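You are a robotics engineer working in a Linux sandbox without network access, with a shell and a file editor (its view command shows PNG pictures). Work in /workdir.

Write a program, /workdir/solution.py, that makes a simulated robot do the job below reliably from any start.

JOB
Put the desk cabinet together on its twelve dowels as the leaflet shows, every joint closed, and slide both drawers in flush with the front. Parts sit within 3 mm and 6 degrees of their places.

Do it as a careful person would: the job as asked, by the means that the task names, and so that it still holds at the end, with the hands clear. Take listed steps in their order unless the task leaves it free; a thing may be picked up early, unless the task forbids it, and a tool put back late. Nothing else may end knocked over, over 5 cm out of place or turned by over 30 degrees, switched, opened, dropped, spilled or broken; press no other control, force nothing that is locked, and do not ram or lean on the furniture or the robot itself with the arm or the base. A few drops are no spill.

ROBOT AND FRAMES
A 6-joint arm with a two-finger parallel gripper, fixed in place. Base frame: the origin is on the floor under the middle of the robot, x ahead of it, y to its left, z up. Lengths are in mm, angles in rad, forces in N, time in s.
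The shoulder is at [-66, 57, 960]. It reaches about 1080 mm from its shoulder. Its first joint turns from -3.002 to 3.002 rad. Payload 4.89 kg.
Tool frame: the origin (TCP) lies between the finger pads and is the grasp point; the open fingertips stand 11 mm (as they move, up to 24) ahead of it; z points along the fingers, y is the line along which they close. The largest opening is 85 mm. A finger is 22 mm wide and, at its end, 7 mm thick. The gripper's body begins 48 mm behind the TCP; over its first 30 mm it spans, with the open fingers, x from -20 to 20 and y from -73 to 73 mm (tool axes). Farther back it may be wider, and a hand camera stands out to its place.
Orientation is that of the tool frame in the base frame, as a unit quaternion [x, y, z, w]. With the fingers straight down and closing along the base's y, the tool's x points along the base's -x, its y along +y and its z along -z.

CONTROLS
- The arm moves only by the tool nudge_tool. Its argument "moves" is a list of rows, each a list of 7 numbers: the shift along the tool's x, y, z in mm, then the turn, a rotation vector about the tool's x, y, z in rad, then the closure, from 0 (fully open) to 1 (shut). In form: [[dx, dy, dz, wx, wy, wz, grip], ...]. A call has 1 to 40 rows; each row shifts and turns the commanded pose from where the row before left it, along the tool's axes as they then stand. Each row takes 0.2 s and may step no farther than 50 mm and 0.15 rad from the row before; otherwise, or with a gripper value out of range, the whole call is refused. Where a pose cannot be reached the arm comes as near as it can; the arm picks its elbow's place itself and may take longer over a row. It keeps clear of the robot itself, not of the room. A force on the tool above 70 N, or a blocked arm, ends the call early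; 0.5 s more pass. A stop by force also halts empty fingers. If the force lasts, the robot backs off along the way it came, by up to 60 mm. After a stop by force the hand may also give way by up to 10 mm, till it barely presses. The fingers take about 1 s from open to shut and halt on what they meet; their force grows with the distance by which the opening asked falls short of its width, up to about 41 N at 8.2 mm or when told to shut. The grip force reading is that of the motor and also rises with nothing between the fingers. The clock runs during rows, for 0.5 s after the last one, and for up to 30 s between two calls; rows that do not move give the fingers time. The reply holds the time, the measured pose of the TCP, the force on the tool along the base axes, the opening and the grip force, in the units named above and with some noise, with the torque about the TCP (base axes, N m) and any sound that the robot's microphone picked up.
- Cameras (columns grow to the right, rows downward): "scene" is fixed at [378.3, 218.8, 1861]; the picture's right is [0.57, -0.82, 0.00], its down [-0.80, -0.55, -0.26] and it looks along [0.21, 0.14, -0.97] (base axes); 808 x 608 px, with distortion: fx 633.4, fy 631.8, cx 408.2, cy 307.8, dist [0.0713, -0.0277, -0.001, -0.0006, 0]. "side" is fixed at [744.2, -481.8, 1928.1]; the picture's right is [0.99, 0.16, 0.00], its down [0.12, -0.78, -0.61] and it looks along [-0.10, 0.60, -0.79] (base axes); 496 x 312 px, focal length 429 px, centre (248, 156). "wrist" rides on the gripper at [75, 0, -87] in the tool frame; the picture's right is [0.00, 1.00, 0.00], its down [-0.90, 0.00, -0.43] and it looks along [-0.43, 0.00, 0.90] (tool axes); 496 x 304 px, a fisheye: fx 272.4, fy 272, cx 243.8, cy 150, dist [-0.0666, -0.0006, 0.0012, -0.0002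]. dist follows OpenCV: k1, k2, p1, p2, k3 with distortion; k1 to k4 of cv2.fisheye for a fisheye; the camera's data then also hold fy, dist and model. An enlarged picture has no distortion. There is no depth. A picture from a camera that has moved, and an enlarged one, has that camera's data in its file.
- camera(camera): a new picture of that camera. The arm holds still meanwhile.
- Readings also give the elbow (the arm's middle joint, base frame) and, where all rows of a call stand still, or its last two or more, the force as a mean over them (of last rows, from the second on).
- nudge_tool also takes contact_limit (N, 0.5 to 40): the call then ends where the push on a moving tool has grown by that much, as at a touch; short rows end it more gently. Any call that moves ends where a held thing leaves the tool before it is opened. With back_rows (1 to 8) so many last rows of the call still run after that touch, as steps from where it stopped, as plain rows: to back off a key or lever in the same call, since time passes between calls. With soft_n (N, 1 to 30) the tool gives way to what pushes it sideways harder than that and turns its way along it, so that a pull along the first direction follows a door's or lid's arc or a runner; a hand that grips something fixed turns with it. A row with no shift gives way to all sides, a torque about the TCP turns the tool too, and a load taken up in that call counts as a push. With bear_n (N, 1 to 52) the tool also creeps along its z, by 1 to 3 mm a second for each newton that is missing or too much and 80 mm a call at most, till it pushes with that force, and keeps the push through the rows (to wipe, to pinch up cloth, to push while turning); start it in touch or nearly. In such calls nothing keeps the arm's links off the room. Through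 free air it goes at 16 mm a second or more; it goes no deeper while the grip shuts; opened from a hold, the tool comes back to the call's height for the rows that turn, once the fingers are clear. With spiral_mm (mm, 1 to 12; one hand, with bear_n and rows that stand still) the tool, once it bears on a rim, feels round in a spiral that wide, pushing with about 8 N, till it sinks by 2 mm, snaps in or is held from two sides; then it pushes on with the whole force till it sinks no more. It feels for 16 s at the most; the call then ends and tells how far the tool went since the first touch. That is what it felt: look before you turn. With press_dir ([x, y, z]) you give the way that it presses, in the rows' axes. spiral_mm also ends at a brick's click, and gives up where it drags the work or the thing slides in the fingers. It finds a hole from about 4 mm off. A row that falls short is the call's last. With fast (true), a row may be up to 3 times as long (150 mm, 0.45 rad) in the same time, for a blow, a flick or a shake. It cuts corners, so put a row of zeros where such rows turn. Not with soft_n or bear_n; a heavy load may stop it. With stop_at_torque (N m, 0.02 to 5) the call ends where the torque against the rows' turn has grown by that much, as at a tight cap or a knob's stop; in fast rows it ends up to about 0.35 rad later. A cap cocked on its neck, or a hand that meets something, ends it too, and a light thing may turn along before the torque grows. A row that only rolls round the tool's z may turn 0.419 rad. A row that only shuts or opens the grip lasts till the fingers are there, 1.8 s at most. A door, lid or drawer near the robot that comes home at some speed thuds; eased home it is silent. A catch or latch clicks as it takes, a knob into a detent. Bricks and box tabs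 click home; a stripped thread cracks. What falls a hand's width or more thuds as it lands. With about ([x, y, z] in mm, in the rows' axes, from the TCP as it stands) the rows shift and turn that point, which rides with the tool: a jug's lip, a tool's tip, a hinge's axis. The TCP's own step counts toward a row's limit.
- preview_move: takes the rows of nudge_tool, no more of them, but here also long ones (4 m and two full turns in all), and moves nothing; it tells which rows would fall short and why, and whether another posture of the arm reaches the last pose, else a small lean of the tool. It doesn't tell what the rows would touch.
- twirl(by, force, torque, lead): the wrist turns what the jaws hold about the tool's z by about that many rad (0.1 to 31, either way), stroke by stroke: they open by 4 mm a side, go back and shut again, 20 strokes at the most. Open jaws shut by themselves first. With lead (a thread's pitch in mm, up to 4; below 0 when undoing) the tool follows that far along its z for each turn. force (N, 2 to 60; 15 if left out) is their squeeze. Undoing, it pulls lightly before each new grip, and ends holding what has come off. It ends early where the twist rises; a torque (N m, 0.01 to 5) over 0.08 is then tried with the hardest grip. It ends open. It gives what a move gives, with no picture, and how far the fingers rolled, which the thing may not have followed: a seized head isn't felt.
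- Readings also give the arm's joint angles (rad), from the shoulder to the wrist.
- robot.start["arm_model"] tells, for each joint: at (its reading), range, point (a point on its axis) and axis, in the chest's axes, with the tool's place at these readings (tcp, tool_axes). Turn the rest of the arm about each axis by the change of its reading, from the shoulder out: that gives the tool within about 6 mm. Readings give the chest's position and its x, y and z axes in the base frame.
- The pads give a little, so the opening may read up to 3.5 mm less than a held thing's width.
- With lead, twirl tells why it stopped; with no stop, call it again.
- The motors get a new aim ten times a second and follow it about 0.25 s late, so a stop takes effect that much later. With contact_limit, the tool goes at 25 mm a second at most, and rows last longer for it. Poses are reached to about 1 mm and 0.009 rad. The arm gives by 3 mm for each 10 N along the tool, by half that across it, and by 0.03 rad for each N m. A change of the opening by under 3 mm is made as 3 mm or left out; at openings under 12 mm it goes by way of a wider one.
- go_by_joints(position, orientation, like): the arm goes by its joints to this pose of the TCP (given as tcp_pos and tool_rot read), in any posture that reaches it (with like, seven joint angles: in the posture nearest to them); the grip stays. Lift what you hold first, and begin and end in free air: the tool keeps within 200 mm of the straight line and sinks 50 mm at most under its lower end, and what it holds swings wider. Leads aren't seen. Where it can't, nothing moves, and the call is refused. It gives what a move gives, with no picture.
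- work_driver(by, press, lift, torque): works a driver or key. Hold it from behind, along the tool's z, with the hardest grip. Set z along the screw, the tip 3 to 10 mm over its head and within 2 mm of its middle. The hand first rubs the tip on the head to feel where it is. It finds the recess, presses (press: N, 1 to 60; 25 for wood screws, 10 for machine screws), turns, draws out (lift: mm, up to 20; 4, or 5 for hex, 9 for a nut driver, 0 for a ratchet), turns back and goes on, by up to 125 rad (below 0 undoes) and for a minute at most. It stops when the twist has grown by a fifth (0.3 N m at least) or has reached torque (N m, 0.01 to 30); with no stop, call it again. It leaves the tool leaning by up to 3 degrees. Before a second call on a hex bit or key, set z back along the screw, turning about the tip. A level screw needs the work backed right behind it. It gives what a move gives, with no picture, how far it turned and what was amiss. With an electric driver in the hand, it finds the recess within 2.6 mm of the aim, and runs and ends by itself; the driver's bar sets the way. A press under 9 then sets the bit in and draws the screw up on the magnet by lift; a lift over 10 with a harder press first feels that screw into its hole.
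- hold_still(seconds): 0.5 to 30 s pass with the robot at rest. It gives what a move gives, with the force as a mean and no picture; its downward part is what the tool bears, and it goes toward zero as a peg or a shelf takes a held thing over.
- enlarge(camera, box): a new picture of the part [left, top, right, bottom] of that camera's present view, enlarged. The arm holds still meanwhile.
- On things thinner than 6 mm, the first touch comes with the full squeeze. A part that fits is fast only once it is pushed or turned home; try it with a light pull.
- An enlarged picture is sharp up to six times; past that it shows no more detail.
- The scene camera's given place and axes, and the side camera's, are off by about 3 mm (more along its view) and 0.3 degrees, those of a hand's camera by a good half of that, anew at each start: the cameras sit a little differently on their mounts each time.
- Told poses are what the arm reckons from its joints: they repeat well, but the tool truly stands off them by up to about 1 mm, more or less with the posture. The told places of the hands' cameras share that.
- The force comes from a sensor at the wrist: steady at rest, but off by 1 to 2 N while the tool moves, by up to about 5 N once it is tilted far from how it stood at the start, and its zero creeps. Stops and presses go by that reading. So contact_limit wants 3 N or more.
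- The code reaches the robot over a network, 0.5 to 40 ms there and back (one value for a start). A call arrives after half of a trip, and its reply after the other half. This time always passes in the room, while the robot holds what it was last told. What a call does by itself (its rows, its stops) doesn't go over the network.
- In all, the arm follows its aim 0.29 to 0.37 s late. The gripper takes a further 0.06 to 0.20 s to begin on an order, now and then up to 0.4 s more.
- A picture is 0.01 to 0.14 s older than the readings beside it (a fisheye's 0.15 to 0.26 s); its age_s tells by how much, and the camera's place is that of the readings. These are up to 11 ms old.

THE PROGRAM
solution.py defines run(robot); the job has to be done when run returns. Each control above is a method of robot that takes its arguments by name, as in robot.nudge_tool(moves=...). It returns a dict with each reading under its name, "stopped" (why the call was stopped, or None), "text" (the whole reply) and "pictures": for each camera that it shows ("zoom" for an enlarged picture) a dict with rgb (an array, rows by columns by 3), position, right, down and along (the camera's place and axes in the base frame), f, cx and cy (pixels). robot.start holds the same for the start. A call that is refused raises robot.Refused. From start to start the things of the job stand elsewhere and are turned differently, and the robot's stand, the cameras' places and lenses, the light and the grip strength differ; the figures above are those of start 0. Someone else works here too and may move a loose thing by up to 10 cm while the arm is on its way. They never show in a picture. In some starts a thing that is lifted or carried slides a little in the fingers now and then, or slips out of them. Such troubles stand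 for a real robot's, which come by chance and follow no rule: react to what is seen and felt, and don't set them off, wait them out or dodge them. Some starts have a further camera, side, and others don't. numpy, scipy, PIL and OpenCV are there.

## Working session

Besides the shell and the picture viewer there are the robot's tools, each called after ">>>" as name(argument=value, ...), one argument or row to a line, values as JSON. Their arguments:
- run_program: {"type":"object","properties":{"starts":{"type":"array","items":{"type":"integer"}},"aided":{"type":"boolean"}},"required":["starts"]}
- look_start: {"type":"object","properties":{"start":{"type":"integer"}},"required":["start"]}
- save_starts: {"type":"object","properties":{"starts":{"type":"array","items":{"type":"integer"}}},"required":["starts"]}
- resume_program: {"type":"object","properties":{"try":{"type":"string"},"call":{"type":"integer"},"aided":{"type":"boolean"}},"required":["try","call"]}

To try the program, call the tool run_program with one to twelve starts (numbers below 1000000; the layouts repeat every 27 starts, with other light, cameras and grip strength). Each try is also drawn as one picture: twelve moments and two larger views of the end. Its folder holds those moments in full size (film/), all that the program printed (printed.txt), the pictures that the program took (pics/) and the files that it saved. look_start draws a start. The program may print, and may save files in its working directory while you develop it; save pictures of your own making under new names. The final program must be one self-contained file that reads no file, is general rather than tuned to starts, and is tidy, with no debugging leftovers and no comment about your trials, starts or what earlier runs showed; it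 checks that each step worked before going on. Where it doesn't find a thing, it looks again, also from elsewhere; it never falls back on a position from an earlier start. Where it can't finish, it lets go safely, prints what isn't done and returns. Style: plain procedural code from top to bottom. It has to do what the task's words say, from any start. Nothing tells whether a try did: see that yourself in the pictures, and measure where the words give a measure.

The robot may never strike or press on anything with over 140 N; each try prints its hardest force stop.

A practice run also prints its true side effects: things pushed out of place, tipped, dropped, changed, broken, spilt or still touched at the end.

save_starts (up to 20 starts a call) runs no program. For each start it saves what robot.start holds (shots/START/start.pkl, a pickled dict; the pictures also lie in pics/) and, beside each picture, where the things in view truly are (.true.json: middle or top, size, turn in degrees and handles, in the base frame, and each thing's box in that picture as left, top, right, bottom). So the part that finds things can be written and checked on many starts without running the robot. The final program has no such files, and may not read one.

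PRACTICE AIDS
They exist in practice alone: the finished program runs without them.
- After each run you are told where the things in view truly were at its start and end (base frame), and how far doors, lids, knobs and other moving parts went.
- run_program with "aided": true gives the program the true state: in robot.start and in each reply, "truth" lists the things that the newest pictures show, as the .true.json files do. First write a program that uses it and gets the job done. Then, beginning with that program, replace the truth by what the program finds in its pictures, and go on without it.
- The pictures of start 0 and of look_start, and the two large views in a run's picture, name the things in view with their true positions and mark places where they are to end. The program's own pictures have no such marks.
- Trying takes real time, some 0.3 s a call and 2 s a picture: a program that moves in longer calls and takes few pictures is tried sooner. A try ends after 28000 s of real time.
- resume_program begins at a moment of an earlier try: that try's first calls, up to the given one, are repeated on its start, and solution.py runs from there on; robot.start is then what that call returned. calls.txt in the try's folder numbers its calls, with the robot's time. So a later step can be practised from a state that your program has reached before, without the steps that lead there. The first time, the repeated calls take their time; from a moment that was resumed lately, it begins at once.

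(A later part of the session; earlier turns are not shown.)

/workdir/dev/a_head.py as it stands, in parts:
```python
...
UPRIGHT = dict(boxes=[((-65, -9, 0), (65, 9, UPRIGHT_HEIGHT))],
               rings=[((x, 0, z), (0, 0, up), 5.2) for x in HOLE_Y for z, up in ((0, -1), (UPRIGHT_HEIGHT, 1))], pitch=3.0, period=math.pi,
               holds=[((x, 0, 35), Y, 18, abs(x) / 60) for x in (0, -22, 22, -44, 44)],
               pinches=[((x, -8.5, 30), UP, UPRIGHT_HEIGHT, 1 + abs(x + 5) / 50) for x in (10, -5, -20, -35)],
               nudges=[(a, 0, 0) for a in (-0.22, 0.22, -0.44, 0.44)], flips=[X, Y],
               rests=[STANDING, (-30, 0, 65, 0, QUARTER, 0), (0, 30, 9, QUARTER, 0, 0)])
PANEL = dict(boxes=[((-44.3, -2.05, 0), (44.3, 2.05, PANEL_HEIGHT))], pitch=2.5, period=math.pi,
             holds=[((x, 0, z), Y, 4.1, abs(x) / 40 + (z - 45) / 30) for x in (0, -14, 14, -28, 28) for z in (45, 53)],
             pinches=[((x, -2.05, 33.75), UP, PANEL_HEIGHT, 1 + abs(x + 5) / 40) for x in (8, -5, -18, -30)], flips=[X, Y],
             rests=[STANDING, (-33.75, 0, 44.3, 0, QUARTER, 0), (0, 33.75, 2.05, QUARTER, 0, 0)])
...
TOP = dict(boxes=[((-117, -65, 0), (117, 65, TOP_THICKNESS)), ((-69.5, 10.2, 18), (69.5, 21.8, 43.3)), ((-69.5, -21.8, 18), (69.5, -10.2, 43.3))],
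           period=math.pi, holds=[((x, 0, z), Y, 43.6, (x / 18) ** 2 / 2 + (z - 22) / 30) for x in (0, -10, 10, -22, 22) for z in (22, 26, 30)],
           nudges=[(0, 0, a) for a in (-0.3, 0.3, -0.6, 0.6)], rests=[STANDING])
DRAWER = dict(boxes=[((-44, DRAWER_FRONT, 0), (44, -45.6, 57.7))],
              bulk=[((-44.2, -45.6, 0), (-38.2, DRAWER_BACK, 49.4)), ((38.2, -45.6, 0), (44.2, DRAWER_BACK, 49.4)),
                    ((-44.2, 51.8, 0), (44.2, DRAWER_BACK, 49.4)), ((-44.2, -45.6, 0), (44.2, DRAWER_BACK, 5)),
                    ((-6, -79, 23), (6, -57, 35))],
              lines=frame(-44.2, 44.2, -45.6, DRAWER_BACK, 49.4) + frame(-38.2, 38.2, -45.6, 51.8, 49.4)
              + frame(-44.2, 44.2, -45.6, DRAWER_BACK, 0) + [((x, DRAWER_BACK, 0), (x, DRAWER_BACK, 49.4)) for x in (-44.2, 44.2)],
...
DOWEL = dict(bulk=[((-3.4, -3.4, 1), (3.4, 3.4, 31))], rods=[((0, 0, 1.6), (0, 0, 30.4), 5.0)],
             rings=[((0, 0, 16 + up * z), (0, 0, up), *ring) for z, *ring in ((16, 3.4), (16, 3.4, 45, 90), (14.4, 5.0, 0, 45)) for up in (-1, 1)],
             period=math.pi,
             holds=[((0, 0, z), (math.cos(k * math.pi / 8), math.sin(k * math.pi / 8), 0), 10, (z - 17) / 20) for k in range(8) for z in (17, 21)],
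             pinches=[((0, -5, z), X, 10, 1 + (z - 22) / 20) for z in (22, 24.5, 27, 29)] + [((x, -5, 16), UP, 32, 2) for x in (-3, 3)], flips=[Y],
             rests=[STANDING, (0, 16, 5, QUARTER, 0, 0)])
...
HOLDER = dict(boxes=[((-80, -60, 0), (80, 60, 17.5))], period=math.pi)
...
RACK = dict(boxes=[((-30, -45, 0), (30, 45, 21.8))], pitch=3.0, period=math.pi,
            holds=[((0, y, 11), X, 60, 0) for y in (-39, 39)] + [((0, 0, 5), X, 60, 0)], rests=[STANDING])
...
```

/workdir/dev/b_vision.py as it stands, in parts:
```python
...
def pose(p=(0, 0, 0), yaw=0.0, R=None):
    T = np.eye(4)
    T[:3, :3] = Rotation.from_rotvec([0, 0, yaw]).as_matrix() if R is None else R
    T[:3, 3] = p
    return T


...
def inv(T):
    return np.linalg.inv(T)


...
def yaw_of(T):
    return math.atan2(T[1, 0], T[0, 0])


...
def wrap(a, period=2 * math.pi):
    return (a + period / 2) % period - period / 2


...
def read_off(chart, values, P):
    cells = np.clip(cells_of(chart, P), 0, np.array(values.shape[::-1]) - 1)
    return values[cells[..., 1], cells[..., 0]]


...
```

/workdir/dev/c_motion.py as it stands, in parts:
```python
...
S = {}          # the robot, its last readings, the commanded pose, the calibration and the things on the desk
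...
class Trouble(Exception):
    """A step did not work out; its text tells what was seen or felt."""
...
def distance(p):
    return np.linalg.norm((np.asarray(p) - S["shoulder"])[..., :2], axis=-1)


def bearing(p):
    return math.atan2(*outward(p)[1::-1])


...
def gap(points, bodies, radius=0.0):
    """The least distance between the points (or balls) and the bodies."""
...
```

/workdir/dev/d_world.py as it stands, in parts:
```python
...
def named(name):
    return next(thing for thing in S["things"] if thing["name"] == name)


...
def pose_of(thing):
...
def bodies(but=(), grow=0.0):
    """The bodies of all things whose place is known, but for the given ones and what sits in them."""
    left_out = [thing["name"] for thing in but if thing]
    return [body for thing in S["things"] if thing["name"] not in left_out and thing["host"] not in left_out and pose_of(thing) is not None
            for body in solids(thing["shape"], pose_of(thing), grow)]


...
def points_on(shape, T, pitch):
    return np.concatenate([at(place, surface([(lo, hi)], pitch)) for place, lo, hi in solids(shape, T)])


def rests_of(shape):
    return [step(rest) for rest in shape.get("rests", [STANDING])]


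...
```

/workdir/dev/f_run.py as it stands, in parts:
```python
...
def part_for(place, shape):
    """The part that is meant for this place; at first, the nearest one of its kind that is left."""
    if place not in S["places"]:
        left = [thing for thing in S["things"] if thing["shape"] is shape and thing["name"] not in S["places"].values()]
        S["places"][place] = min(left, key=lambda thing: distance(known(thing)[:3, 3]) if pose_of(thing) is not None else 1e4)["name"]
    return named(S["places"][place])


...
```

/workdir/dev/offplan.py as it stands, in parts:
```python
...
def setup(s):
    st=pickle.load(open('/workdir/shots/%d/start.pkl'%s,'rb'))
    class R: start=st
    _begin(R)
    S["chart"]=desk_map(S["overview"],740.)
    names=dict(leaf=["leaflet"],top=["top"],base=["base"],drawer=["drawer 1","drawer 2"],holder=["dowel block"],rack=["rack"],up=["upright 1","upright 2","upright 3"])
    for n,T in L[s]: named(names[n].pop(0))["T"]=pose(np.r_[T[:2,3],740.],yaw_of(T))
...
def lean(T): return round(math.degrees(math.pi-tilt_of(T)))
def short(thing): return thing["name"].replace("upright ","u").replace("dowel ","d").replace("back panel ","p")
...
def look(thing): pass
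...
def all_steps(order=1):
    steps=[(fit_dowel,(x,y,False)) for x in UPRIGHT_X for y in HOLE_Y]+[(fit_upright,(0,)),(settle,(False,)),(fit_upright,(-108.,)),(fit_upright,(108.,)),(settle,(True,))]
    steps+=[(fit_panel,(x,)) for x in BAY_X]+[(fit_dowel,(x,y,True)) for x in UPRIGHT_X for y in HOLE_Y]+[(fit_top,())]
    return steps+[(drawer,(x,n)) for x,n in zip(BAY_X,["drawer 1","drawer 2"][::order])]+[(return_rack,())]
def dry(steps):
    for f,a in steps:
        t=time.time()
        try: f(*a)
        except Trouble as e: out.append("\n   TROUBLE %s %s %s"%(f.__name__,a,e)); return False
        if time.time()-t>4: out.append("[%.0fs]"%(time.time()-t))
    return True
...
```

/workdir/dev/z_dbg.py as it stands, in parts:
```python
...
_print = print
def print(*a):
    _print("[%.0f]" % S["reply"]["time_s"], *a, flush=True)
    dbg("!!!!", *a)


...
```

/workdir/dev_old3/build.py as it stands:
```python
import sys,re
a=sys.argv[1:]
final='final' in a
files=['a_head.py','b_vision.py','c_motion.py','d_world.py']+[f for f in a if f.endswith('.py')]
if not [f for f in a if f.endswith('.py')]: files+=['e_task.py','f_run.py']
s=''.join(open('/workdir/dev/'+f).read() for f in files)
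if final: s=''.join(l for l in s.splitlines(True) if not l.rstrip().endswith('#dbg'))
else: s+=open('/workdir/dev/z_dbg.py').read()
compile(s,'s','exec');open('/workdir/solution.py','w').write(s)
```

```bash
cd /workdir && cat dev/f_run.py
```

```text
# ---------------------------------------------------------------- dowels, uprights, back panels and top

def part_for(place, shape):
    """The part that is meant for this place; at first, the nearest one of its kind that is left."""
    if place not in S["places"]:
        left = [thing for thing in S["things"] if thing["shape"] is shape and thing["name"] not in S["places"].values()]
        S["places"][place] = min(left, key=lambda thing: distance(known(thing)[:3, 3]) if pose_of(thing) is not None else 1e4)["name"]
    return named(S["places"][place])


def upright_at(x):
    return named(S["places"]["upright", x])


def uprights_beside(bay):
    return [upright_at(x) for x in UPRIGHT_X if abs(x - bay) < 60]


def between_uprights(bay, y):
    """The middle between the two uprights of a bay, at this depth."""
    return np.mean([T[0, 3] + T[0, 0] / T[1, 0] * (y - T[1, 3]) for T in (upright["seat"] for upright in uprights_beside(bay))])


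def insert(thing, way_in, turns, depth, force, beside=(), aside=0):
    """Takes the thing and puts it into the cabinet, unless it is there."""
    base = named("base")
    if thing["host"] != "base":
        path = [known(base) @ seat for seat in way_in()]
        take(thing, [path[-1] @ turn for turn in turns], path[0] @ inv(path[-1]))
        if not put_in(base, way_in, turns, depth, force, beside, aside):
            raise Trouble("the %s did not go in" % thing["name"])


def drive_home(thing, seat, points, force):
    """Presses on these points of a thing that is in the cabinet until it is down on its seat."""
    base = named("base")
    for _ in range(3):
        above = max(0.0, thing["seat"][2, 3] - seat[2, 3])
        lacks = [push_home(at(known(base) @ seat, point), above, force) for point in points]
        if min(lacks) < -3:
            raise lose(thing, "is not in its place")
        thing["seat"][2, 3] = seat[2, 3] + (max(lacks) - 0.5 if max(lacks) > 1.2 else 0)
        if max(lacks) <= 1.2:
            return
        force = min(force + 12, 62)
    if max(lacks) > 2.2:
        raise lose(thing, "stands %.1f mm proud" % max(lacks))


def fit_dowel(x, y, upper):
    dowel = part_for(("dowel", x, y, upper), DOWEL)

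    def seat(depth):
        if upper:
            mouth = min(at(upright_at(x)["seat"], [(end, 0, UPRIGHT_HEIGHT) for end in HOLE_Y]), key=lambda p: abs(p[1] - y))
            return pose(mouth - [0, 0, depth])
        return shift(x, y, BASE_TOP - depth)

    turns = [pose(yaw=k * math.pi / 6) for k in range(12)]
    insert(dowel, lambda: straight_down(seat(9), 9), turns, 9, 16, [upright_at(x)] if upper else [])
    dowel["stands on"] = upright_at(x)["name"] if upper else None
    drive_home(dowel, seat(UPRIGHT_HOLE_DEPTH if upper else BASE_HOLE_DEPTH), [(0, 0, DOWEL_LENGTH)], 48)


def upright_seat(x):
    return pose((x * 1.003, 0, BASE_TOP), QUARTER)


def fit_upright(x):
    upright, depth = part_for(("upright", x), UPRIGHT), DOWEL_LENGTH - BASE_HOLE_DEPTH
    insert(upright, lambda: straight_down(upright_seat(x), depth), HALF_TURNS, depth, 18)
    drive_home(upright, upright_seat(x), [(0, 0, UPRIGHT_HEIGHT)], 30)


def fit_panel(bay):
    """The panel just fits between the uprights, so it goes down between them askew, is set straight, and then goes to its groove."""
    panel = part_for(("panel", bay), PANEL)

    def place(y, z, yaw=0.0):
        x = between_uprights(bay, y)
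        return pose((np.clip(x, bay - 0.4, bay + 0.4) if y == GROOVE_Y else x, y, BASE_TOP + z), yaw)

    def way_in():
        return [place(35, UPRIGHT_HEIGHT + 16, 0.5), place(35, 5, 0.5), place(35, 5), place(GROOVE_Y, 5), place(GROOVE_Y, -GROOVE_DEPTH)]

    insert(panel, way_in, HALF_TURNS, GROOVE_DEPTH, 12, uprights_beside(bay))
    drive_home(panel, way_in()[-1], [(0, 0, PANEL_HEIGHT)], 20)


def fit_top():
    top, depth = named("top"), DOWEL_LENGTH - UPRIGHT_HOLE_DEPTH

    def seat():
        middle = np.mean([upright_at(x)["seat"][:2, 3] for x in UPRIGHT_X], 0)
        return pose(np.r_[middle, BASE_TOP + UPRIGHT_HEIGHT])

    insert(top, lambda: straight_down(seat(), depth), HALF_TURNS, depth, 25, aside=165)
    drive_home(top, seat(), [(x, 0, TOP_THICKNESS) for x in (-98, 98)], 40)


# ---------------------------------------------------------------- sliding the cabinet to where the work can be done

def cabinet_will_do(T, drawers_too, spare=0.0):
    """Whether the arm reaches all uprights with the cabinet at T, and if asked, whether the drawers have their way in."""
    points = [(x, 0, 0) for x in UPRIGHT_X] + [(x, -190, 0) for x in BAY_X if drawers_too]
    if distance(at(T, points)).max() > 888 - spare:
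        return False
    leaflet = named("leaflet")
    if not drawers_too or leaflet["T"] is None:
        return True
    hand = at(T, [(x, -200, z) for x in BAY_X for z in (130, 200, 270)])
    leaflet = solids(LEAFLET, leaflet["T"])
    return gap(hand, leaflet, 70.0) > spare and gap(points_on(drawer_lane(), T, 20), leaflet) > spare + 2


def cabinet_path(drawers_too):
    """The poses through which the cabinet can be slid between the other things to the nearest place that will do, or None."""
    base = named("base")
    now, start, units = known(base), np.array([24, 24, 27]), np.array([15, 15, 0.125])

    def pose_at(node):
        x, y, turn = (node - start) * units
        return pose(now[:3, 3] + [x, y, 0], yaw_of(now) + turn)

    clearance = clearance_map(bodies([base]))
    footprint = surface([((-117, -65, 0), (117, 65, 1))], 13)[::2]
    xs, ys, turns = (np.arange(-n, n + 1) * size for n, size in zip(start, units))
    places = now[:3, 3] + np.stack(np.meshgrid(xs, ys, [0], indexing="ij"), -1)
    least = np.stack([read_off(S["chart"], clearance, places + at(pose(yaw=yaw_of(now) + turn), footprint)).min(-1) for turn in turns], -1)
    free = (least >= np.clip(least[tuple(start)], 2.5, 7)) & (distance(places) > 500) & (distance(places) < 900)
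    toll = np.pad(np.where(free, 1 + 10 / np.maximum(least, 1), np.inf)[1:-1, 1:-1, 1:-1], 1, constant_values=np.inf)
    hops = [np.array(hop) for hop in itertools.product((-1, 0, 1), repeat=3) if any(hop)]
    far = np.full(toll.shape, np.inf)
    far[tuple(start)] = 0
    for _, hop in itertools.product(range(50), hops):
        here, there = overlap(far.shape, hop)
        far[here] = np.minimum(far[here], far[there] + toll[here] * np.linalg.norm(hop))
    ends = np.argwhere((far < np.inf) & (least > 11))
    ends = ends[np.argsort(far[tuple(ends.T)])]
    nodes = [next((node for node in ends if cabinet_will_do(pose_at(node), drawers_too, 14)), None)]
    if nodes[0] is None:
        return None
    while far[tuple(nodes[-1])] > 0:
        node = nodes[-1]
        nodes.append(node + min(hops, key=lambda hop: far[tuple(node + hop)] + toll[tuple(node)] * np.linalg.norm(hop)))
    return [pose_at(node) for node in ndimage.uniform_filter1d(np.array([start] + nodes[::-1] + nodes[:1], float), 3, 0, mode="nearest")]


def slide_cabinet(path):
    """Slides the cabinet through these poses by its middle upright."""
    base, upright = named("base"), upright_at(0)
    others = bodies([base])

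    def goes_along(grip):
        tools = np.array(path) @ upright["seat"] @ grip["hold"]
        return strain(tools).max() < 1.5 and all(hand_gap(T, grip["open"], others) > 4 for T in tools[::2])

    grips = [grip for grip in grips_of(UPRIGHT) if grip["cost"] < 0.6 and goes_along(grip)]
    grip = grips and plan(upright, [path[-1] @ upright["seat"]], LIFT, grips)
    square = min((upright_seat(0) @ turn for turn in HALF_TURNS), key=lambda T: abs(yaw_of(T @ inv(upright["seat"]))))
    dbg("slide cabinet", path[-1][:3, 3] - path[0][:3, 3], math.degrees(yaw_of(path[-1] @ inv(path[0]))), len(path)) #dbg
    if not grip or not pick(upright, grip, 0):
        raise Trouble("the cabinet could not be taken by its middle upright")
    try:
        seat = inv(base["T"]) @ pose_of(upright)
        move([tool_for(T @ inv(path[0]) @ base["T"] @ seat) for T in path[1:]], 6, rest=3, contact_limit=18)
        base["T"] = pose(np.r_[pose_of(upright)[:2, 3], S["desk"]], yaw_of(pose_of(upright) @ inv(seat)))
        look(base)
        move([tool_for(base["T"] @ square)], 3, rest=1)
    finally:
        let_go(base, square)


def settle_cabinet(drawers_too):
    """Slides the cabinet, if the rest of the job cannot be done where it stands."""
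    base = named("base")
    for _ in range(6):
        if cabinet_will_do(known(base), drawers_too):
            return
        survey()
        path = cabinet_path(drawers_too)
        if path is not None:
            slide_cabinet(list(itertools.takewhile(lambda T: abs(yaw_of(T @ inv(path[0]))) < 1.75, path)))
            continue
        loose = [thing for thing in S["things"] if not thing["host"] and (thing["shape"] is DRAWER or thing["shape"] is TOP)]
        nearest = min(loose, key=lambda thing: np.linalg.norm((known(thing) - base["T"])[:2, 3]))
        if not drawers_too or not move_thing(nearest, lambda: np.linalg.norm((nearest["T"] - base["T"])[:2, 3]) > 320):
            return


# ---------------------------------------------------------------- the drawers

def tell_drawers():
    """Tells the drawers apart by the colour of one's front, against its plain wooden rim."""
    drawers = sorted((thing for thing in S["things"] if thing["shape"] is DRAWER), key=lambda thing: distance(known(thing)[:3, 3]))
    drawers = drawers[::-1] if S["troubles"] % 2 else drawers
    drawer = drawers[0]
    yaw = yaw_of(drawer["T"]) + QUARTER
    outer = math.cos(yaw - bearing(drawer["T"][:3, 3])) > 0
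    view_of(at(drawer["T"], (0, -50, 40)), yaw if outer else yaw + math.pi, 250)
    view = look(drawer)

    def warmth(points):
        points = at(drawer["T"], points)
        points = points[~hidden(view["T"][:3, 3], points, bodies() + view["hand"])]
        if len(points) < 4:
            raise Trouble("the drawer's front is hidden")
        uv = project(view, points).astype(np.float32)
        colour = np.median(cv2.remap(view["img"], uv[None, :, 0], uv[None, :, 1], cv2.INTER_LINEAR)[0], 0)
        return colour[0] - colour[2]

    across = np.arange(-32, 33, 8)
    front = warmth([(x, y, z) for x in across for y in (DRAWER_FRONT - 0.3, -45.3) for z in (44, 50)])
    front -= warmth([(x, -51.5, 58) for x in across])
    dbg("front colour", front) #dbg
    if abs(front) < 0.15:
        raise Trouble("the drawer's colour is not clear")
    for thing, bay in zip(drawers, BAY_X if front > 0 else BAY_X[::-1]):
        thing["name"] = "yellow drawer" if bay < 0 else "teal drawer"
        S["places"]["drawer", bay] = thing["name"]


def look_at_front(bay):
    """Looks at the cabinet from the front and corrects how its base, uprights and top stand. Gives the picture."""
    base = named("base")
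    view_of(at(known(base), (bay, FRONT_Y - 10, 50)), yaw_of(base["T"]) + QUARTER, 220)
    view = look(base)
    others = [body for guest in guests(base) for body in solids(guest["shape"], pose_of(guest))]
    T, score, _ = fit([view], BASE, base["T"], PLAY, None, others)
    dbg("  base alone", (inv(base["T"]) @ T)[:3, 3], round(1000 * yaw_of(inv(base["T"]) @ T)), round(score, 2)) #dbg
    if score > 0.5:
        base["T"] = pose(np.r_[T[:2, 3], S["desk"]], yaw_of(T))
    for part in [named("top")] + [upright_at(x) for x in UPRIGHT_X]:
        look_in_seat(part, view, span=None)
    return view


def start_drawer(drawer, bay):
    """Carries the drawer into its bay far enough to stay there by itself."""
    base = named("base")

    def place(depth, lift, aside=0.0):
        return known(base) @ shift(between_uprights(bay, FRONT_Y) + aside, FRONT_Y + depth - DRAWER_BACK, BASE_TOP + lift)

    for other in [thing for thing in S["things"] if thing["shape"] is DRAWER and not thing["host"] and thing is not drawer]:
        if not held() and gap(points_on(drawer_lane([bay]), known(base), 12), solids(DRAWER, known(other))) < 8:
            survey()
            move_thing(other)
            if gap(points_on(drawer_lane([bay]), known(base), 12), solids(DRAWER, known(other))) < 8:
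                raise Trouble("the %s is in the way" % other["name"])
    if not held():
        look_at_front(bay)
    take(drawer, [place(78, 1)], place(-14, 4) @ inv(place(78, 1)))
    travel(tool_for(place(-14, 4)))
    for aside in (0, 1, -1, 2, -2, 3, -3):
        look_in_hand()
        look(base)
        move([tool_for(place(-5, 4, aside))], 10)
        if not touch(tool_for(place(14, 4, aside)), 3.5, 1.5):
            touch(tool_for(place(78, 1.5)), 7, 4)
        depth = at(inv(base["T"]) @ pose_of(drawer), (0, DRAWER_BACK, 0))[1] - FRONT_Y
        dbg("  drawer depth", round(depth, 1), S["force"]) #dbg
        if depth > 70:
            touch(raised(S["aim"], -5), 3, 1.5)
            return let_go(base, inv(base["T"]) @ place(depth, 0))
        move([tool_for(place(-14, 4, aside))], 8, rest=3)
    raise Trouble("the %s did not go into its bay" % drawer["name"])


def push_drawer(drawer, by):
    """Pushes the drawer in by its knob, with the side of the shut fingers."""
    T = known(named("base"))
    inward = T[:3, 1]
    tip = at(pose_of(drawer), (0, KNOB_END - 11, 24 + fingertip(0)))
    tools = [pointing_down(tip, yaw_of(T) + turn) for turn in (QUARTER, -QUARTER)]
    tool = min(tools, key=lambda T: abs(posture(T)[5] - posture(S["aim"])[5]) + 10 * (not reachable(T, 4)))
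    travel(pose(-6 * inward) @ tool, 0)
    touch(pose(by * inward) @ tool, 12 + 6 * S["troubles"], 3 if by > 6 else 1)
    drawer["seat"] = shift(y=(S["tool"][:3, 3] - tip) @ inward) @ drawer["seat"]
    move([pose(-10 * inward) @ S["aim"]], 10)


def pull_drawer(drawer, by):
    """Pulls the drawer out by its knob."""
    base = named("base")
    grip = plan(drawer, [known(drawer)], np.eye(4), grips_of(KNOB))
    if not grip or not pick(drawer, grip, 0):
        raise Trouble("the %s could not be taken by its knob" % drawer["name"])
    try:
        touch(pose(-by * base["T"][:3, 1]) @ S["aim"], 15, 1)
    finally:
        let_go(base, inv(base["T"]) @ pose_of(drawer))


def make_flush(bay, within):
    """Moves the drawer until its front is flush with the cabinet's. Gives the number of moves that it took."""
    drawer = named(S["places"]["drawer", bay])
    lost_motion = 0.2
    for moves in range(8):
        S["grip"] = SHUT
        view = look_at_front(bay)
        if not any(look_in_seat(drawer, view, [1, 3, 0.3, 0.004, 0.004, 0.01], (1, span, 0, 0, 0, 0)) for span in (10, 45)):
            raise lose(drawer, "is not seen in its bay")
        proud = FRONT_Y - at(drawer["seat"], (0, DRAWER_FRONT, 0))[1]
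        dbg("  proud", round(proud, 2)) #dbg
        if abs(proud) < within + 0.1 * moves:
            return moves
        if proud > 7:
            push_drawer(drawer, proud - 4)
        elif proud > 0:
            push_drawer(drawer, proud + lost_motion)
            lost_motion += 0.6
        else:
            pull_drawer(drawer, -proud)
    raise Trouble("the %s does not stay flush" % drawer["name"])


def fit_drawer(bay):
    if ("drawer", bay) not in S["places"]:
        tell_drawers()
    drawer = named(S["places"]["drawer", bay])
    if drawer["host"] != "base":
        start_drawer(drawer, bay)
    make_flush(bay, 1.1)


def check_drawers():
    """One drawer may move while the other is pushed, so both are looked at until neither needs a move."""
    if all(sum(make_flush(bay, 1.7) for bay in BAY_X) for _ in range(4)):
        raise Trouble("the drawers do not stay flush")


# ---------------------------------------------------------------- the whole job

def return_rack():
    """Puts the rack back, if it had to be moved."""
    rack = named("rack")
    if "home" in rack and (rack is held() or np.linalg.norm((known(rack) - rack["home"])[:2, 3]) > 20):
        take(rack, [rack["home"]], LIFT)
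        set_down(rack["home"])


def find_all():
    survey()
    calibrate()


def recover():
    """Gets the hand into free air after trouble and looks where everything is."""
    note(S["robot"].hold_still(seconds=1.5))
    S.update(aim=S["tool"], adrift=True)
    if held() and S["opening"] < held()["grip"]["width"] / 2:
        lose(held(), "fell")
    if held():
        touch(raised(S["aim"], 25), 15, 5)
        look_in_hand()
    else:
        touch(S["aim"] @ shift(z=-35), 15, 5)
    survey()
    if held() and S["troubles"] % 2 == 0:
        move_thing(held())


def give_up():
    """Sets down what the hand holds and gets it clear of the desk."""
    for _ in range(3):
        try:
            recover()
            if held() and not move_thing(held()):
                spot = free_spots(held(), np.eye(4))[0][:3, 3]
                travel(pointing_down(spot + [0, 0, 180], bearing(spot)))
                touch(raised(S["aim"], -160), 3.5)
                let_go(None, pose_of(held()))
            return park()
        except (Trouble, S["robot"].Refused, ValueError, IndexError) as trouble:
            print("letting go: %s" % trouble)


def begin(robot):
    S.clear()
    S.update(robot=robot, things=[], places={}, grips={}, troubles=0, desk=DESK_HEIGHT, mount=np.eye(4), scene_error=np.eye(4),
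             grip=FULL_OPENING, adrift=True)
    note(robot.start)
    learn_arm(robot.start)
    pictures = robot.start["pictures"]
    S.update(aim=S["tool"], lens=pictures["wrist"], eye=inv(S["tool"]) @ as_view(pictures["wrist"])["T"], overview=as_view(pictures["scene"]))
    for name, shape in [("leaflet", LEAFLET), ("top", TOP), ("base", BASE), ("drawer 1", DRAWER), ("drawer 2", DRAWER), ("dowel block", HOLDER),
                        ("rack", RACK), ("upright 1", UPRIGHT), ("upright 2", UPRIGHT), ("upright 3", UPRIGHT)]:
        add_thing(name, shape)
    for k, p in enumerate(HOLDER_SEATS):
        add_thing("dowel %d" % (k + 1), DOWEL, "dowel block", pose(p))
    for k, p in enumerate(RACK_SEATS):
        add_thing("back panel %d" % (k + 1), PANEL, "rack", pose(p))


def run(robot):
    begin(robot)
    steps = [("find the parts", find_all, ())]
    steps += [("lower dowel", fit_dowel, (x, y, False)) for x in UPRIGHT_X for y in HOLE_Y]
    steps += [("middle upright", fit_upright, (0,)), ("bring the cabinet within reach", settle_cabinet, (False,))]
    steps += [("outer upright", fit_upright, (x,)) for x in UPRIGHT_X[::2]]
    steps += [("make room for the drawers", settle_cabinet, (True,))]
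    steps += [("back panel", fit_panel, (x,)) for x in BAY_X]
    steps += [("upper dowel", fit_dowel, (x, y, True)) for x in UPRIGHT_X for y in HOLE_Y]
    steps += [("top", fit_top, ())] + [("drawer", fit_drawer, (x,)) for x in BAY_X]
    steps += [("put the rack back", return_rack, ()), ("check the drawers", check_drawers, ()), ("clear the hand", park, ())]
    first = dbg_resume(robot) #dbg
    for k, (name, task, where) in enumerate(steps):
        if k < first: continue #dbg
        dbg_step(k, name, where) #dbg
        for attempt in range(7):
            S["troubles"] = attempt
            try:
                if attempt:
                    recover()
                task(*where)
                break
            except (Trouble, robot.Refused, ValueError, IndexError) as trouble:
                print("%s: %s" % (name, trouble))
                dbg_error(trouble) #dbg
        else:
            give_up()
            print("Not done: " + ", ".join(name for name, _, _ in steps[k:]))
            return
    print("The cabinet is together and both drawers are in.")
```

```bash
cd /workdir && cat dev/z_dbg.py dev/build.py dev/offplan.py dev/offdrop.py dev/devlib.py
```

```text
# ---- debugging
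import pickle, time, os
np.set_printoptions(precision=1, suppress=True, linewidth=170)
DBG = dict(n=0, t0=time.time(), calls=0, log=open("log.txt", "w") if os.path.basename(os.getcwd()) not in ("workdir", "dev") else None)
SHAPES = dict(BASE=BASE, UPRIGHT=UPRIGHT, PANEL=PANEL, TOP=TOP, DRAWER=DRAWER, DOWEL=DOWEL, HOLDER=HOLDER, RACK=RACK, LEAFLET=LEAFLET)
_print = print


def print(*a):
    _print("[%.0f]" % S["reply"]["time_s"], *a, flush=True)
    dbg("!!!!", *a)


def dbg(*a):
    _print("[%.0f]" % S["reply"]["time_s"], *a, flush=True, file=DBG["log"])


def dbg_move(reply, options):
    extra = [l for l in reply["text"].split("\n") if l.split(":")[0] not in ("time_s", "tcp_pos", "tool_rot", "contact_force", "moment", "gripper_width",
             "grasp_force", "joint angles", "elbow", "chest position", "chest axes", "mean force") and not l.startswith("joints allow") and "changed by as much" not in l]
    if extra:
        dbg("     mv", options, "p", S["tool"][:3, 3], "F", S["force"], "M", reply["moment"], "w", S["opening"], " / ".join(extra)[:230])


def dbg_fit(name, view, items, others=()):
    im = cv2.resize(view["rgb"], None, fx=1.5, fy=1.5, interpolation=cv2.INTER_CUBIC)
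    for shape, T in items:
        p = edge_profiles(view, shape, T, others, 2)
        if p:
            w, v = nearest_edge(p, offsets(p, T), 1.2)
            for q, x in zip(p["uv"], v):
                cv2.circle(im, tuple(int(a) for a in np.round(((q + 0.5) * 1.5 - 0.5) * 8)), 9, (0, 255, 0) if x > 0.4 else (255, 0, 0), -1, cv2.LINE_AA, 3)
    DBG["n"] += 1
    cv2.putText(im, "%d %s t=%.0f" % (DBG["n"], name, S["reply"]["time_s"]), (5, 22), 0, 0.7, (255, 255, 0), 2)
    cv2.imwrite("f%04d_%03d_%s.jpg" % (S["reply"]["time_s"], DBG["n"], name.replace(" ", "_")), im[..., ::-1], [cv2.IMWRITE_JPEG_QUALITY, 80])


def dbg_step(k, name, where):
    dbg("=== step", k, name, where, "real %.0f cpu %.0f" % (time.time() - DBG["t0"], time.process_time()))
    state = {key: v for key, v in S.items() if key not in ("robot", "reply", "grips")}
    state["things"] = [dict(t, shape=next(n for n, s in SHAPES.items() if s is t["shape"])) for t in S["things"]]
    small = lambda v: dict(v, img=v["img"][..., :1].astype(np.uint8), rgb=None)
    state["overview"] = small(S["overview"]); state["lens"] = dict(S["lens"], rgb=S["lens"]["rgb"][..., :1] * 0)
    if "chart" in S: state["chart"] = dict(x=S["chart"]["x"].astype(np.float32), y=S["chart"]["y"].astype(np.float32), desk=S["chart"]["desk"], cell=S["chart"]["cell"])
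    import gzip
    pickle.dump((k, state), gzip.open("state%02d_%.1f.pkl" % (k, S["reply"]["time_s"]), "wb", 1))


def load_state(path):
    import gzip
    k, state = pickle.load(gzip.open(path, "rb"))
    S.update(state, grips={})
    for t in S["things"]:
        t["shape"] = SHAPES[t["shape"]]
    return k


_begin = begin


def begin(robot):
    if robot.start["time_s"] < 1:
        return _begin(robot)
    S["robot"] = robot
    note(robot.start)


def dbg_resume(robot):
    if robot.start["time_s"] < 1:
        return 0
    k = load_state(open("/workdir/dev/resume.txt").read().strip())
    note(robot.start)
    S["adrift"] = True
    return k


def _record(function):
    def wrapped(*a):
        import sys
        view = function(*a)
        caller = sys._getframe(1)
        thing = caller.f_locals.get("thing")
        state = {key: S[key] for key in ("tool", "opening", "mount", "desk", "scene_error", "eye", "places", "aim") if key in S}
        state["things"] = [dict(t, shape=next(n for n, s in SHAPES.items() if s is t["shape"])) for t in S["things"]]
        small = dict(view, img=None, rgb=cv2.imencode(".png", view["rgb"])[1])
        with open("cases.pkl", "ab") as f:
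            pickle.dump(dict(t=S["reply"]["time_s"], caller=caller.f_code.co_name, name=thing["name"] if isinstance(thing, dict) else None, state=state, view=small), f)
        return view
    return wrapped


wrist_view, scene_view = _record(wrist_view), _record(scene_view)


def dbg_error(trouble):
    if not isinstance(trouble, Trouble):
        import traceback
        dbg(traceback.format_exc())


def dbg_final():
    robot, base = S["robot"], named("base")
    if "truth" not in robot.start or base["T"] is None:
        return
    seen = {}
    for p in [(-54, -60, 60), (54, -60, 60), (-54, 55, 60), (54, 55, 60), (-108, 0, 60), (108, 0, 60), (0, 0, 60)]:
        u, v = project(S["overview"], at(base["T"], p))
        for t in robot.enlarge(camera="scene", box=[int(u - 12), int(v - 9), int(u + 12), int(v + 9)]).get("truth", []):
            seen[t["name"], tuple(t["centre"])] = t
    b = [t for t in seen.values() if t["name"] == "cabinet base"]
    T = pose(np.r_[b[0]["centre"][:2], 740], yaw_of(base["T"])) if b else base["T"]
    lines = {}
    for key in sorted(seen):
        t = seen[key]
        lines.setdefault(t["name"], []).append("(%.0f %.0f %.0f y%.0f t%s)" % (*at(inv(T), t["centre"]), math.degrees(wrap(math.radians(t["yaw"]) - yaw_of(T), math.pi)), t.get("tilt")))
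    for name in lines:
        if "dowel" in name:
            print("TRUE", name, len(lines[name]), sorted(set(l.split()[2] for l in lines[name])))
        else:
            print("TRUE", name, " ".join(lines[name]))


_run = run


def run(robot):
    _run(robot)
    dbg_final()
import sys
a=sys.argv[1:]
final='final' in a
files=['a_head.py','b_vision.py','c_motion.py','d_world.py','e_task.py','f_run.py']
s=''.join(open('/workdir/dev/'+f).read() for f in files)
if final: s=''.join(l for l in s.splitlines(True) if not l.rstrip().endswith('#dbg'))
else: s+=''.join(open('/workdir/dev/'+f).read() for f in ['z_dbg.py']+[f for f in a if f.endswith('.py')])
compile(s,'s','exec');open('/workdir/solution.py','w').write(s)
"""Offline dry run of the planner over the known layouts."""
import pickle, sys, time
exec(compile(open('/workdir/solution.py').read(),'/workdir/solution.py','exec'))
L=pickle.load(open('/workdir/dev/layouts.pkl','rb'))
def dbg(*a): pass
def setup(s):
    st=pickle.load(open('/workdir/shots/%d/start.pkl'%s,'rb'))
    class R: start=st
    _begin(R)
    S["chart"]=desk_map(S["overview"],740.)
    names=dict(leaf=["leaflet"],top=["top"],base=["base"],drawer=["drawer 1","drawer 2"],holder=["dowel block"],rack=["rack"],up=["upright 1","upright 2","upright 3"])
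    for n,T in L[s]: named(names[n].pop(0))["T"]=pose(np.r_[T[:2,3],740.],yaw_of(T))
def survey(): pass
def lean(T): return round(math.degrees(math.pi-tilt_of(T)))
def short(thing): return thing["name"].replace("upright ","u").replace("dowel ","d").replace("back panel ","p")
def pick(thing,grip,lift=25):
    out.append("%s(%d%s r%.0f)"%(short(thing),lean(known(thing)@grip["take"]),"n"*grip["nudged"]+"p"*grip["pinch"],grip["room"]))
    S["tool"]=known(thing)@grip["take"]; thing.update(host="hand",seat=inv(grip["hold"]),grip=grip); return True
def set_down(T):
    out.append("-> desk r%.0f rest%d lean %d;"%(distance(T[:3,3]),np.argmin([tilt_of(T@inv(r)) for r in rests_of(held()["shape"])]),lean(tool_for(T)))); held().update(host=None,T=T)
def put_in(host,way_in,turns,depth,force,beside=(),aside=0):
    paths=[[host["T"]@s@t for s in way_in()] for t in turns]
    k=best_goal([p[-1] for p in paths],paths[0][0]@inv(paths[0][-1]))
    if lean(tool_for(paths[k][-1]))>0: out.append("-> %s lean %d;"%(host["name"],lean(tool_for(paths[k][-1]))))
    held().update(host=host["name"],seat=way_in()[-1]@turns[k]); return True
def drive_home(thing,seat,points,force): thing["seat"][2,3]=seat[2,3]
def let_go(host,T): held().update(host=host and host["name"],T=T,seat=T)
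def move(poses,*a,**k): S["tool"]=S["aim"]=poses[-1]; return True
def look(thing): pass
_slide=slide_cabinet
def slide_cabinet(p):
    _slide(p)
    out.append("SLIDE %s %d n%d;"%(np.round(p[-1][:2,3]-p[0][:2,3]),math.degrees(yaw_of(p[-1]@inv(p[0]))),len(p)))
def settle(d):
    settle_cabinet(d)
    if not cabinet_will_do(named("base")["T"],d): out.append("NO CABINET PATH")
def drawer(bay,name):
    base=named("base"); dr=named(name)
    place=lambda depth,lift: base["T"]@shift(bay,FRONT_Y+depth-DRAWER_BACK,BASE_TOP+lift)
    for other in [t for t in S["things"] if t["shape"] is DRAWER and not t["host"] and t is not dr]:
        if gap(points_on(drawer_lane([bay]),base["T"],12),solids(DRAWER,known(other)))<8: move_thing(other)
    take(dr,[place(78,1)],place(-14,4)@inv(place(78,1))); dr.update(host="base",seat=inv(base["T"])@place(115,0))
def all_steps(order=1):
    steps=[(fit_dowel,(x,y,False)) for x in UPRIGHT_X for y in HOLE_Y]+[(fit_upright,(0,)),(settle,(False,)),(fit_upright,(-108.,)),(fit_upright,(108.,)),(settle,(True,))]
    steps+=[(fit_panel,(x,)) for x in BAY_X]+[(fit_dowel,(x,y,True)) for x in UPRIGHT_X for y in HOLE_Y]+[(fit_top,())]
    return steps+[(drawer,(x,n)) for x,n in zip(BAY_X,["drawer 1","drawer 2"][::order])]+[(return_rack,())]
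def dry(steps):
    for f,a in steps:
        t=time.time()
        try: f(*a)
        except Trouble as e: out.append("\n   TROUBLE %s %s %s"%(f.__name__,a,e)); return False
        if time.time()-t>4: out.append("[%.0fs]"%(time.time()-t))
    return True
def report(s,t0): _print(s,"%.0fs"%(time.time()-t0)," ".join(o for o in out if not (o[0]=="d" and o[1].isdigit() and "(0 r" in o)),flush=True)
if __name__=="__main__":
  for s in map(int,sys.argv[2:]):
    setup(s); out=[]; t0=time.time(); dry(all_steps(int(sys.argv[1]))); report(s,t0)
"""Offline: parts dropped at random places; does the planner find a ladder?"""
import sys
args=sys.argv[1:]; __name__="x"
exec(open('/workdir/dev/offplan.py').read())
kind=args[0]
for s in map(int,args[1:]):
    rng=np.random.default_rng(s)
    setup(s); out=[]; st=all_steps(1)
    k,shape,rest=dict(dowel=(2,DOWEL,1),updowel=(14,DOWEL,1),upright=(8,UPRIGHT,2),upend=(8,UPRIGHT,1),panel=(11,PANEL,2),drawer=(20,DRAWER,1),back=(20,DRAWER,3))[kind]
    dry(st[:k]); out=[]
    f,a=st[k]
    thing=named("drawer 1") if shape is DRAWER else part_for(dict(dowel=("dowel",0.0,-40.0,False),updowel=("dowel",-108.0,40.0,True),upright=("upright",-108.),upend=("upright",-108.),panel=("panel",-54.0))[kind],shape)
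    p=known(thing)[:3,3]
    while True:
        T=pose(np.r_[p[:2]+rng.normal(0,70,2),740],rng.uniform(0,6.3))@rests_of(shape)[rest]
        pts=points_on(shape,T,6)
        if gap(pts,bodies([thing]))>1 and read_off(S["chart"],S["chart"]["desk"],pts).all(): break
    out.append("[gap %.0f r%.0f]"%(gap(pts,bodies([thing])),distance(T[:3,3])))
    thing.update(host=None,T=T)
    t0=time.time(); dry([st[k]]); _print(kind,s,"%.0fs"%(time.time()-t0)," ".join(out),flush=True)
import math, pickle, sys, json, time
import numpy as np, cv2
from scipy import ndimage, optimize
from scipy.spatial.transform import Rotation
from PIL import Image
EDGE_CONTRAST=0.02
np.set_printoptions(precision=2,suppress=True,linewidth=170)
exec(open('/workdir/dev/a_head.py').read());exec(compile(open('/workdir/dev/b_vision.py').read(),'/workdir/dev/b_vision.py','exec'))
def mkview(p,mount=np.eye(4)): return dict(as_view(p,mount),rgb=p['rgb'])
def draw(view,shape,T,others=(),up=2):
    im=cv2.resize(view['rgb'],None,fx=up,fy=up,interpolation=cv2.INTER_CUBIC)
    p=edge_profiles(view,shape,T,others,2)
    if p:
        w,v=nearest_edge(p,offsets(p,T),1.2)
        for q,x in zip(p['uv'],v): cv2.circle(im,tuple(int(a) for a in np.round(((q+0.5)*up-0.5)*8)),10,(0,255,0) if x>0.4 else (255,0,0),-1,cv2.LINE_AA,3)
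    return im
sys.path.insert(0,'/workdir')
from mont import mont
```

```bash
cd /workdir && nproc && python3 - <<'E'
s=open('dev/offplan.py').read()
s=s.replace('''thing.update(host="hand",seat=inv(grip["hold"]),grip=grip); return True''','''thing.update(T=pose_of(thing),host="hand",seat=inv(grip["hold"]),grip=grip); return True''')
s=s.replace('''def look(thing): pass
''','''def look(thing): pass
def travel(goal,rest=3): S["tool"]=S["aim"]=goal
def touch(goal,*a): S["tool"]=S["aim"]=goal; return False
def lose(thing,why):
    out.append("[%s %s to r%.0f lean %d]"%(short(thing),why,distance(thing["T"][:3,3]),lean(S["tool"]))); return Trouble(why)
''')
open('dev/offplan.py','w').write(s)
E
python3 dev/build.py && cd dev && (for s in "0 1 2 3" "4 5 6" "7 8 9 10" "11 12 13"; do python3 offplan.py 1 $s > /tmp/op_${s// /_}.txt 2>&1 & done; wait; cat /tmp/op_*.txt)
```

```text
2
0 33s d12(10 r4) -> base lean 10; d6(10 r4) -> base lean 10; u3(0 r8) u3(0 r8) SLIDE [-45. -60.] 0 n7; [5s] u2(0 r8) u1(20 r8) -> base lean 20; p2(0 r8) p1(0 r8) top(10 r7) -> base lean 10; drawer 1(0 r3) drawer 2(10 r8) -> desk r866 rest0 lean 10; drawer 2(0 r3) [14s]
1 24s u1(0 r8) u2(0 r8) u3(0 r8) p2(0 r8) p1(10 r8) -> base lean 10; top(0 r8) drawer 1(20 r8) -> desk r864 rest0 lean 20; drawer 1(0 r3) [8s] drawer 2(0 r3)
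2 18s u2(0 r8) u3(0 r8) u1(40 r8) -> base lean 40; p2(0 r8) p1(0 r8) top(0 r8) drawer 1(0 r3) drawer 2(40 r8) -> desk r861 rest0 lean 40; drawer 2(0 r3)
3 13s u2(0 r8) u3(0 r8) u1(0 r8) p2(10 r8) -> base lean 10; p1(10 r8) -> base lean 10; top(0 r8) drawer 1(0 r3) drawer 2(20 r8) -> desk r879 rest0 lean 20; drawer 2(0 r3)
11 26s u1(0 r8) u2(0 r8) u3(0 r8) p2(0 r8) p1(0 r8) top(0 r8) drawer 2(0 r8) -> desk r707 rest0 lean 0; drawer 1(20 r8) -> desk r862 rest0 lean 20; drawer 1(0 r3) [12s] drawer 2(0 r3)
12 23s u3(0 r8) u1(0 r8) u2(0 r8) u3(0 r8) SLIDE [-15.   0.] -7 n4; p2(10 r8) -> base lean 10; p1(40 r8) -> base lean 40; top(0 r8) drawer 1(0 r3) drawer 2(30 r7) -> desk r860 rest0 lean 30; drawer 2(0 r3) [5s]
13 26s u3(0 r8) u1(0 r8) u2(0 r8) p2(20 r7) -> base lean 20; p1(40 r3) -> base lean 40; top(0 r8) drawer 1(30 r8) -> desk r840 rest0 lean 30; drawer 1(0 r3) [9s] drawer 2(0 r3)
4 33s u1(0 r8) u3(0 r8) u2(10 r8) -> base lean 10; p2(0 r8) p1(0 r8) top(0 r8) drawer 1(0 r6) -> desk r869 rest0 lean 0; drawer 1(10 r3) [17s] drawer 2(0 r3)
5 24s u1(0 r8) u2(0 r8) u3(0 r8) u1(0 r8) SLIDE [-105.  -75.] 0 n10; [4s] p2(0 r8) p1(10 r8) -> base lean 10; top(0 r8) drawer 1(10 r3) drawer 2(20 r7) -> desk r868 rest0 lean 20; drawer 2(0 r3) [6s]
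6 28s d12(10 r3) -> base lean 10; u1(0 r8) u2(0 r8) u3(0 r8) u1(0 r8) SLIDE [ -60. -135.] -78 n14; p2(0 r8) p1(0 r8) top(10 r7) -> base lean 10; drawer 1(30 r6) -> desk r871 rest0 lean 30; drawer 1(10 r3) [11s] drawer 2(0 r3)
7 22s d6(10 r4) -> base lean 10; u1(0 r8) u2(0 r8) u3(10 r8) -> base lean 10; p2(10 r8) -> base lean 10; p1(10 r8) -> base lean 10; d1(10 r4) -> base lean 10; top(0 r8) drawer 1(30 r7) -> desk r809 rest0 lean 30; drawer 1(0 r3) [7s] drawer 2(10 r3)
8 30s u3(0 r8) u2(0 r8) u1(0 r8) p2(0 r8) p1(0 r8) top(0 r8) drawer 1(10 r8) -> desk r864 rest0 lean 10; drawer 1(10 r3) [18s] drawer 2(0 r3)
9 23s u1(0 r8) u3(0 r8) u2(10 r8) -> base lean 10; u1(0 r8) SLIDE [-30.   0.] 0 n5; p2(0 r8) p1(0 r8) top(30 r7) -> base lean 30; drawer 1(10 r8) -> desk r757 rest0 lean 10; drawer 1(0 r3) [8s] drawer 2(0 r3)
10 15s u3(0 r8) u1(0 r8) u2(0 r8) u3(0 r8) SLIDE [-30. -60.] 28 n7; p2(0 r8) p1(0 r8) top(0 r8) drawer 1(30 r8) -> desk r690 rest0 lean 30; drawer 1(0 r3) drawer 2(0 r3)
```

```bash
cd /workdir/dev && cat > offshove.py <<'E'
"""Offline: parts put far away or against neighbours; does the planner find a ladder?"""
import sys
args=sys.argv[1:]; __name__="x"
exec(open('/workdir/dev/offplan.py').read())
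kind=args[0]
for s in map(int,args[1:]):
    rng=np.random.default_rng(s)
    setup(s); out=[]; st=all_steps(1)
    k,shape,rest,far=dict(top=(19,TOP,0,(960,1090)),drawer=(20,DRAWER,0,(1060,1160)),upright=(8,UPRIGHT,0,(1020,1120)),flatup=(8,UPRIGHT,2,(950,1080)),
        flatpanel=(11,PANEL,2,(930,1060)),rack=(11,RACK,0,(990,1090)),holder=(0,HOLDER,0,(880,980)),dowel=(2,DOWEL,1,(930,1060)))[kind]
    dry(st[:k]); out=[]
    if shape is DRAWER: thing=named("drawer 1")
    elif shape is TOP: thing=named("top")
    elif shape is RACK: thing=named("rack")
    elif shape is HOLDER: thing=named("dowel block")
    else: thing=part_for(dict(dowel=("dowel",0.0,-40.0,False),flatup=("upright",-108.),upright=("upright",-108.),flatpanel=("panel",-54.0))[kind],shape)
    for _ in range(3000):
        r,a=rng.uniform(*far),rng.uniform(-0.3,1.0)
        T=pose((60+r*math.cos(a),r*math.sin(a),740),rng.uniform(0,6.3))@rests_of(shape)[rest]
        pts=points_on(shape,T,6)
        if read_off(S["chart"],S["chart"]["desk"],pts).all() and gap(pts,bodies([thing]))>5: break
    else: print("no place"); continue
    out.append("[gap %.0f r%.0f yaw %.0f]"%(gap(pts,bodies([thing])),distance(T[:3,3]),math.degrees(wrap(yaw_of(T)-bearing(T[:3,3])))))
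    thing.update(host=None,T=T)
    n={RACK["pitch"]:2}.get(0,1) if shape is not RACK else 2
    if shape is HOLDER: n=6
    t0=time.time(); dry(st[k:k+n]+([st[-1]] if shape is RACK else [])+(st[13:19] if 0 else [])); _print(kind,s,"%.0fs"%(time.time()-t0)," ".join(out),flush=True)
E
(for k in top drawer upright rack; do timeout 280 python3 offshove.py $k 1 2 3 10 ; done > /tmp/a.txt 2>&1 &  for k in flatup flatpanel holder dowel; do timeout 280 python3 offshove.py $k 1 2 3 10 ; done > /tmp/b.txt 2>&1; wait; cat /tmp/a.txt /tmp/b.txt)
```

```text
top 1 0s [gap 38 r1027 yaw -2] top(30 r7) -> base lean 30;
top 2 0s [gap 119 r1042 yaw -168] top(30 r7) -> base lean 30;
top 3 1s [gap 26 r1084 yaw -130] 
   TROUBLE fit_top () no way was found to take the top
top 10 0s [gap 1000 r1071 yaw -16] top(40 r8) -> base lean 40;
drawer 1 1s [gap 32 r1111 yaw -2] 
   TROUBLE drawer (-54.0, 'drawer 1') no way was found to take the drawer 1
drawer 2 0s [gap 1000 r1123 yaw -168] 
   TROUBLE drawer (-54.0, 'drawer 1') no way was found to take the drawer 1
drawer 3 2s [gap 59 r1068 yaw -71] drawer 1(40 r8) -> desk r832 rest0 lean 40; drawer 1(0 r3)
drawer 10 1s [gap 48 r1075 yaw 28] drawer 1(40 r6) -> desk r677 rest0 lean 40; drawer 1(0 r3)
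upright 1 0s [gap 1000 r1115 yaw 147] 
   TROUBLE fit_upright (-108.0,) no way was found to take the upright 2
upright 2 0s [gap 1000 r1083 yaw -168] u3(40 r8) -> base lean 40;
upright 3 0s [gap 34 r1028 yaw -71] u3(27n r5) -> desk r851 rest0 lean 10; u3(0 r8)
upright 10 0s [gap 1000 r1116 yaw -59] 
   TROUBLE fit_upright (-108.0,) no way was found to take the upright 1
rack 1 1s [gap 78 r1085 yaw 147] 
   TROUBLE fit_panel (-54.0,) no way was found to take the back panel 2
rack 2 1s [gap 1000 r1009 yaw 112] rack(20 r5) -> desk r780 rest0 lean 20; p2(0 r8) p1(0 r8) rack(20 r8) -> desk r1009 rest0 lean 20;
rack 3 1s [gap 1000 r998 yaw -71] rack(20 r5) -> desk r789 rest0 lean 20; p1(0 r8) p2(0 r8) rack(20 r8) -> desk r998 rest0 lean 20;
rack 10 1s [gap 1000 r1086 yaw -59] rack(50 r4) -> desk r784 rest0 lean 50; p1(0 r8) p2(0 r8) rack(50 r4) -> desk r1086 rest0 lean 50;
flatup 1 0s [gap 37 r1057 yaw 148] 
   TROUBLE fit_upright (-108.0,) no way was found to take the upright 2
flatup 2 1s [gap 8 r947 yaw 113] [u3 was shoved to r811 lean 34] u3(50p r5) -> desk r757 rest1 lean 40; u3(50 r8) -> base lean 40;
flatup 3 1s [gap 56 r1042 yaw -90] [u3 was shoved to r892 lean 52] u3(50p r5) -> desk r831 rest1 lean 40; u3(50 r8) -> base lean 40;
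flatup 10 0s [gap 1000 r1100 yaw -60] 
   TROUBLE fit_upright (-108.0,) no way was found to take the upright 1
flatpanel 1 2s [gap 44 r1035 yaw 148] rack(0 r7) -> desk r777 rest0 lean 0; [p2 was shoved to r1065 lean 34] 
   TROUBLE fit_panel (-54.0,) no way was found to take the back panel 2
flatpanel 2 2s [gap 41 r923 yaw 113] rack(0 r7) -> desk r780 rest0 lean 0; p2(50p r5) -> rack lean 40; p2(50 r4) -> base lean 40;
flatpanel 3 2s [gap 1000 r1026 yaw -90] rack(0 r8) -> desk r789 rest0 lean 0; [p2 was shoved to r876 lean 34] p2(50p r5) -> rack lean 40; p2(60 r4) -> base lean 30;
flatpanel 10 0s [gap 1000 r1083 yaw -60] 
   TROUBLE fit_panel (-54.0,) no way was found to take the back panel 2
holder 1 3s [gap 27 r963 yaw -130] d4(0 r6) d3(10 r4) -> base lean 10; d8(10 r4) -> base lean 10; d2(10 r4) -> base lean 10; d7(10 r4) -> base lean 10; d12(10 r8) -> base lean 10;
holder 2 3s [gap 5 r906 yaw -71] d1(0 r6) d2(0 r6) d3(0 r6) d5(0 r6) d4(0 r6) d6(0 r6)
holder 3 3s [gap 7 r933 yaw 91] d11(0 r6) d10(0 r6) d12(0 r6) d9(0 r6) d7(10 r4) -> base lean 10; d6(10 r4) -> base lean 10;
holder 10 3s [gap 63 r976 yaw -59] d1(10 r4) -> base lean 10; d2(10 r4) -> base lean 10; d5(10 r4) -> base lean 10; d3(10 r4) -> base lean 10; d6(20 r6) -> base lean 20; d4(20 r6) -> base lean 20;
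dowel 1 1s [gap 1000 r1045 yaw 147] 
   TROUBLE fit_dowel (0.0, -40.0, False) no way was found to take the dowel 11
dowel 2 0s [gap 29 r979 yaw -71] d9(40p r3) -> base lean 50;
dowel 3 0s [gap 1000 r1008 yaw -90] d10(50p r3) -> base lean 40;
dowel 10 0s [gap 1000 r1068 yaw -60] d11(60p r3) -> base lean 30;
```

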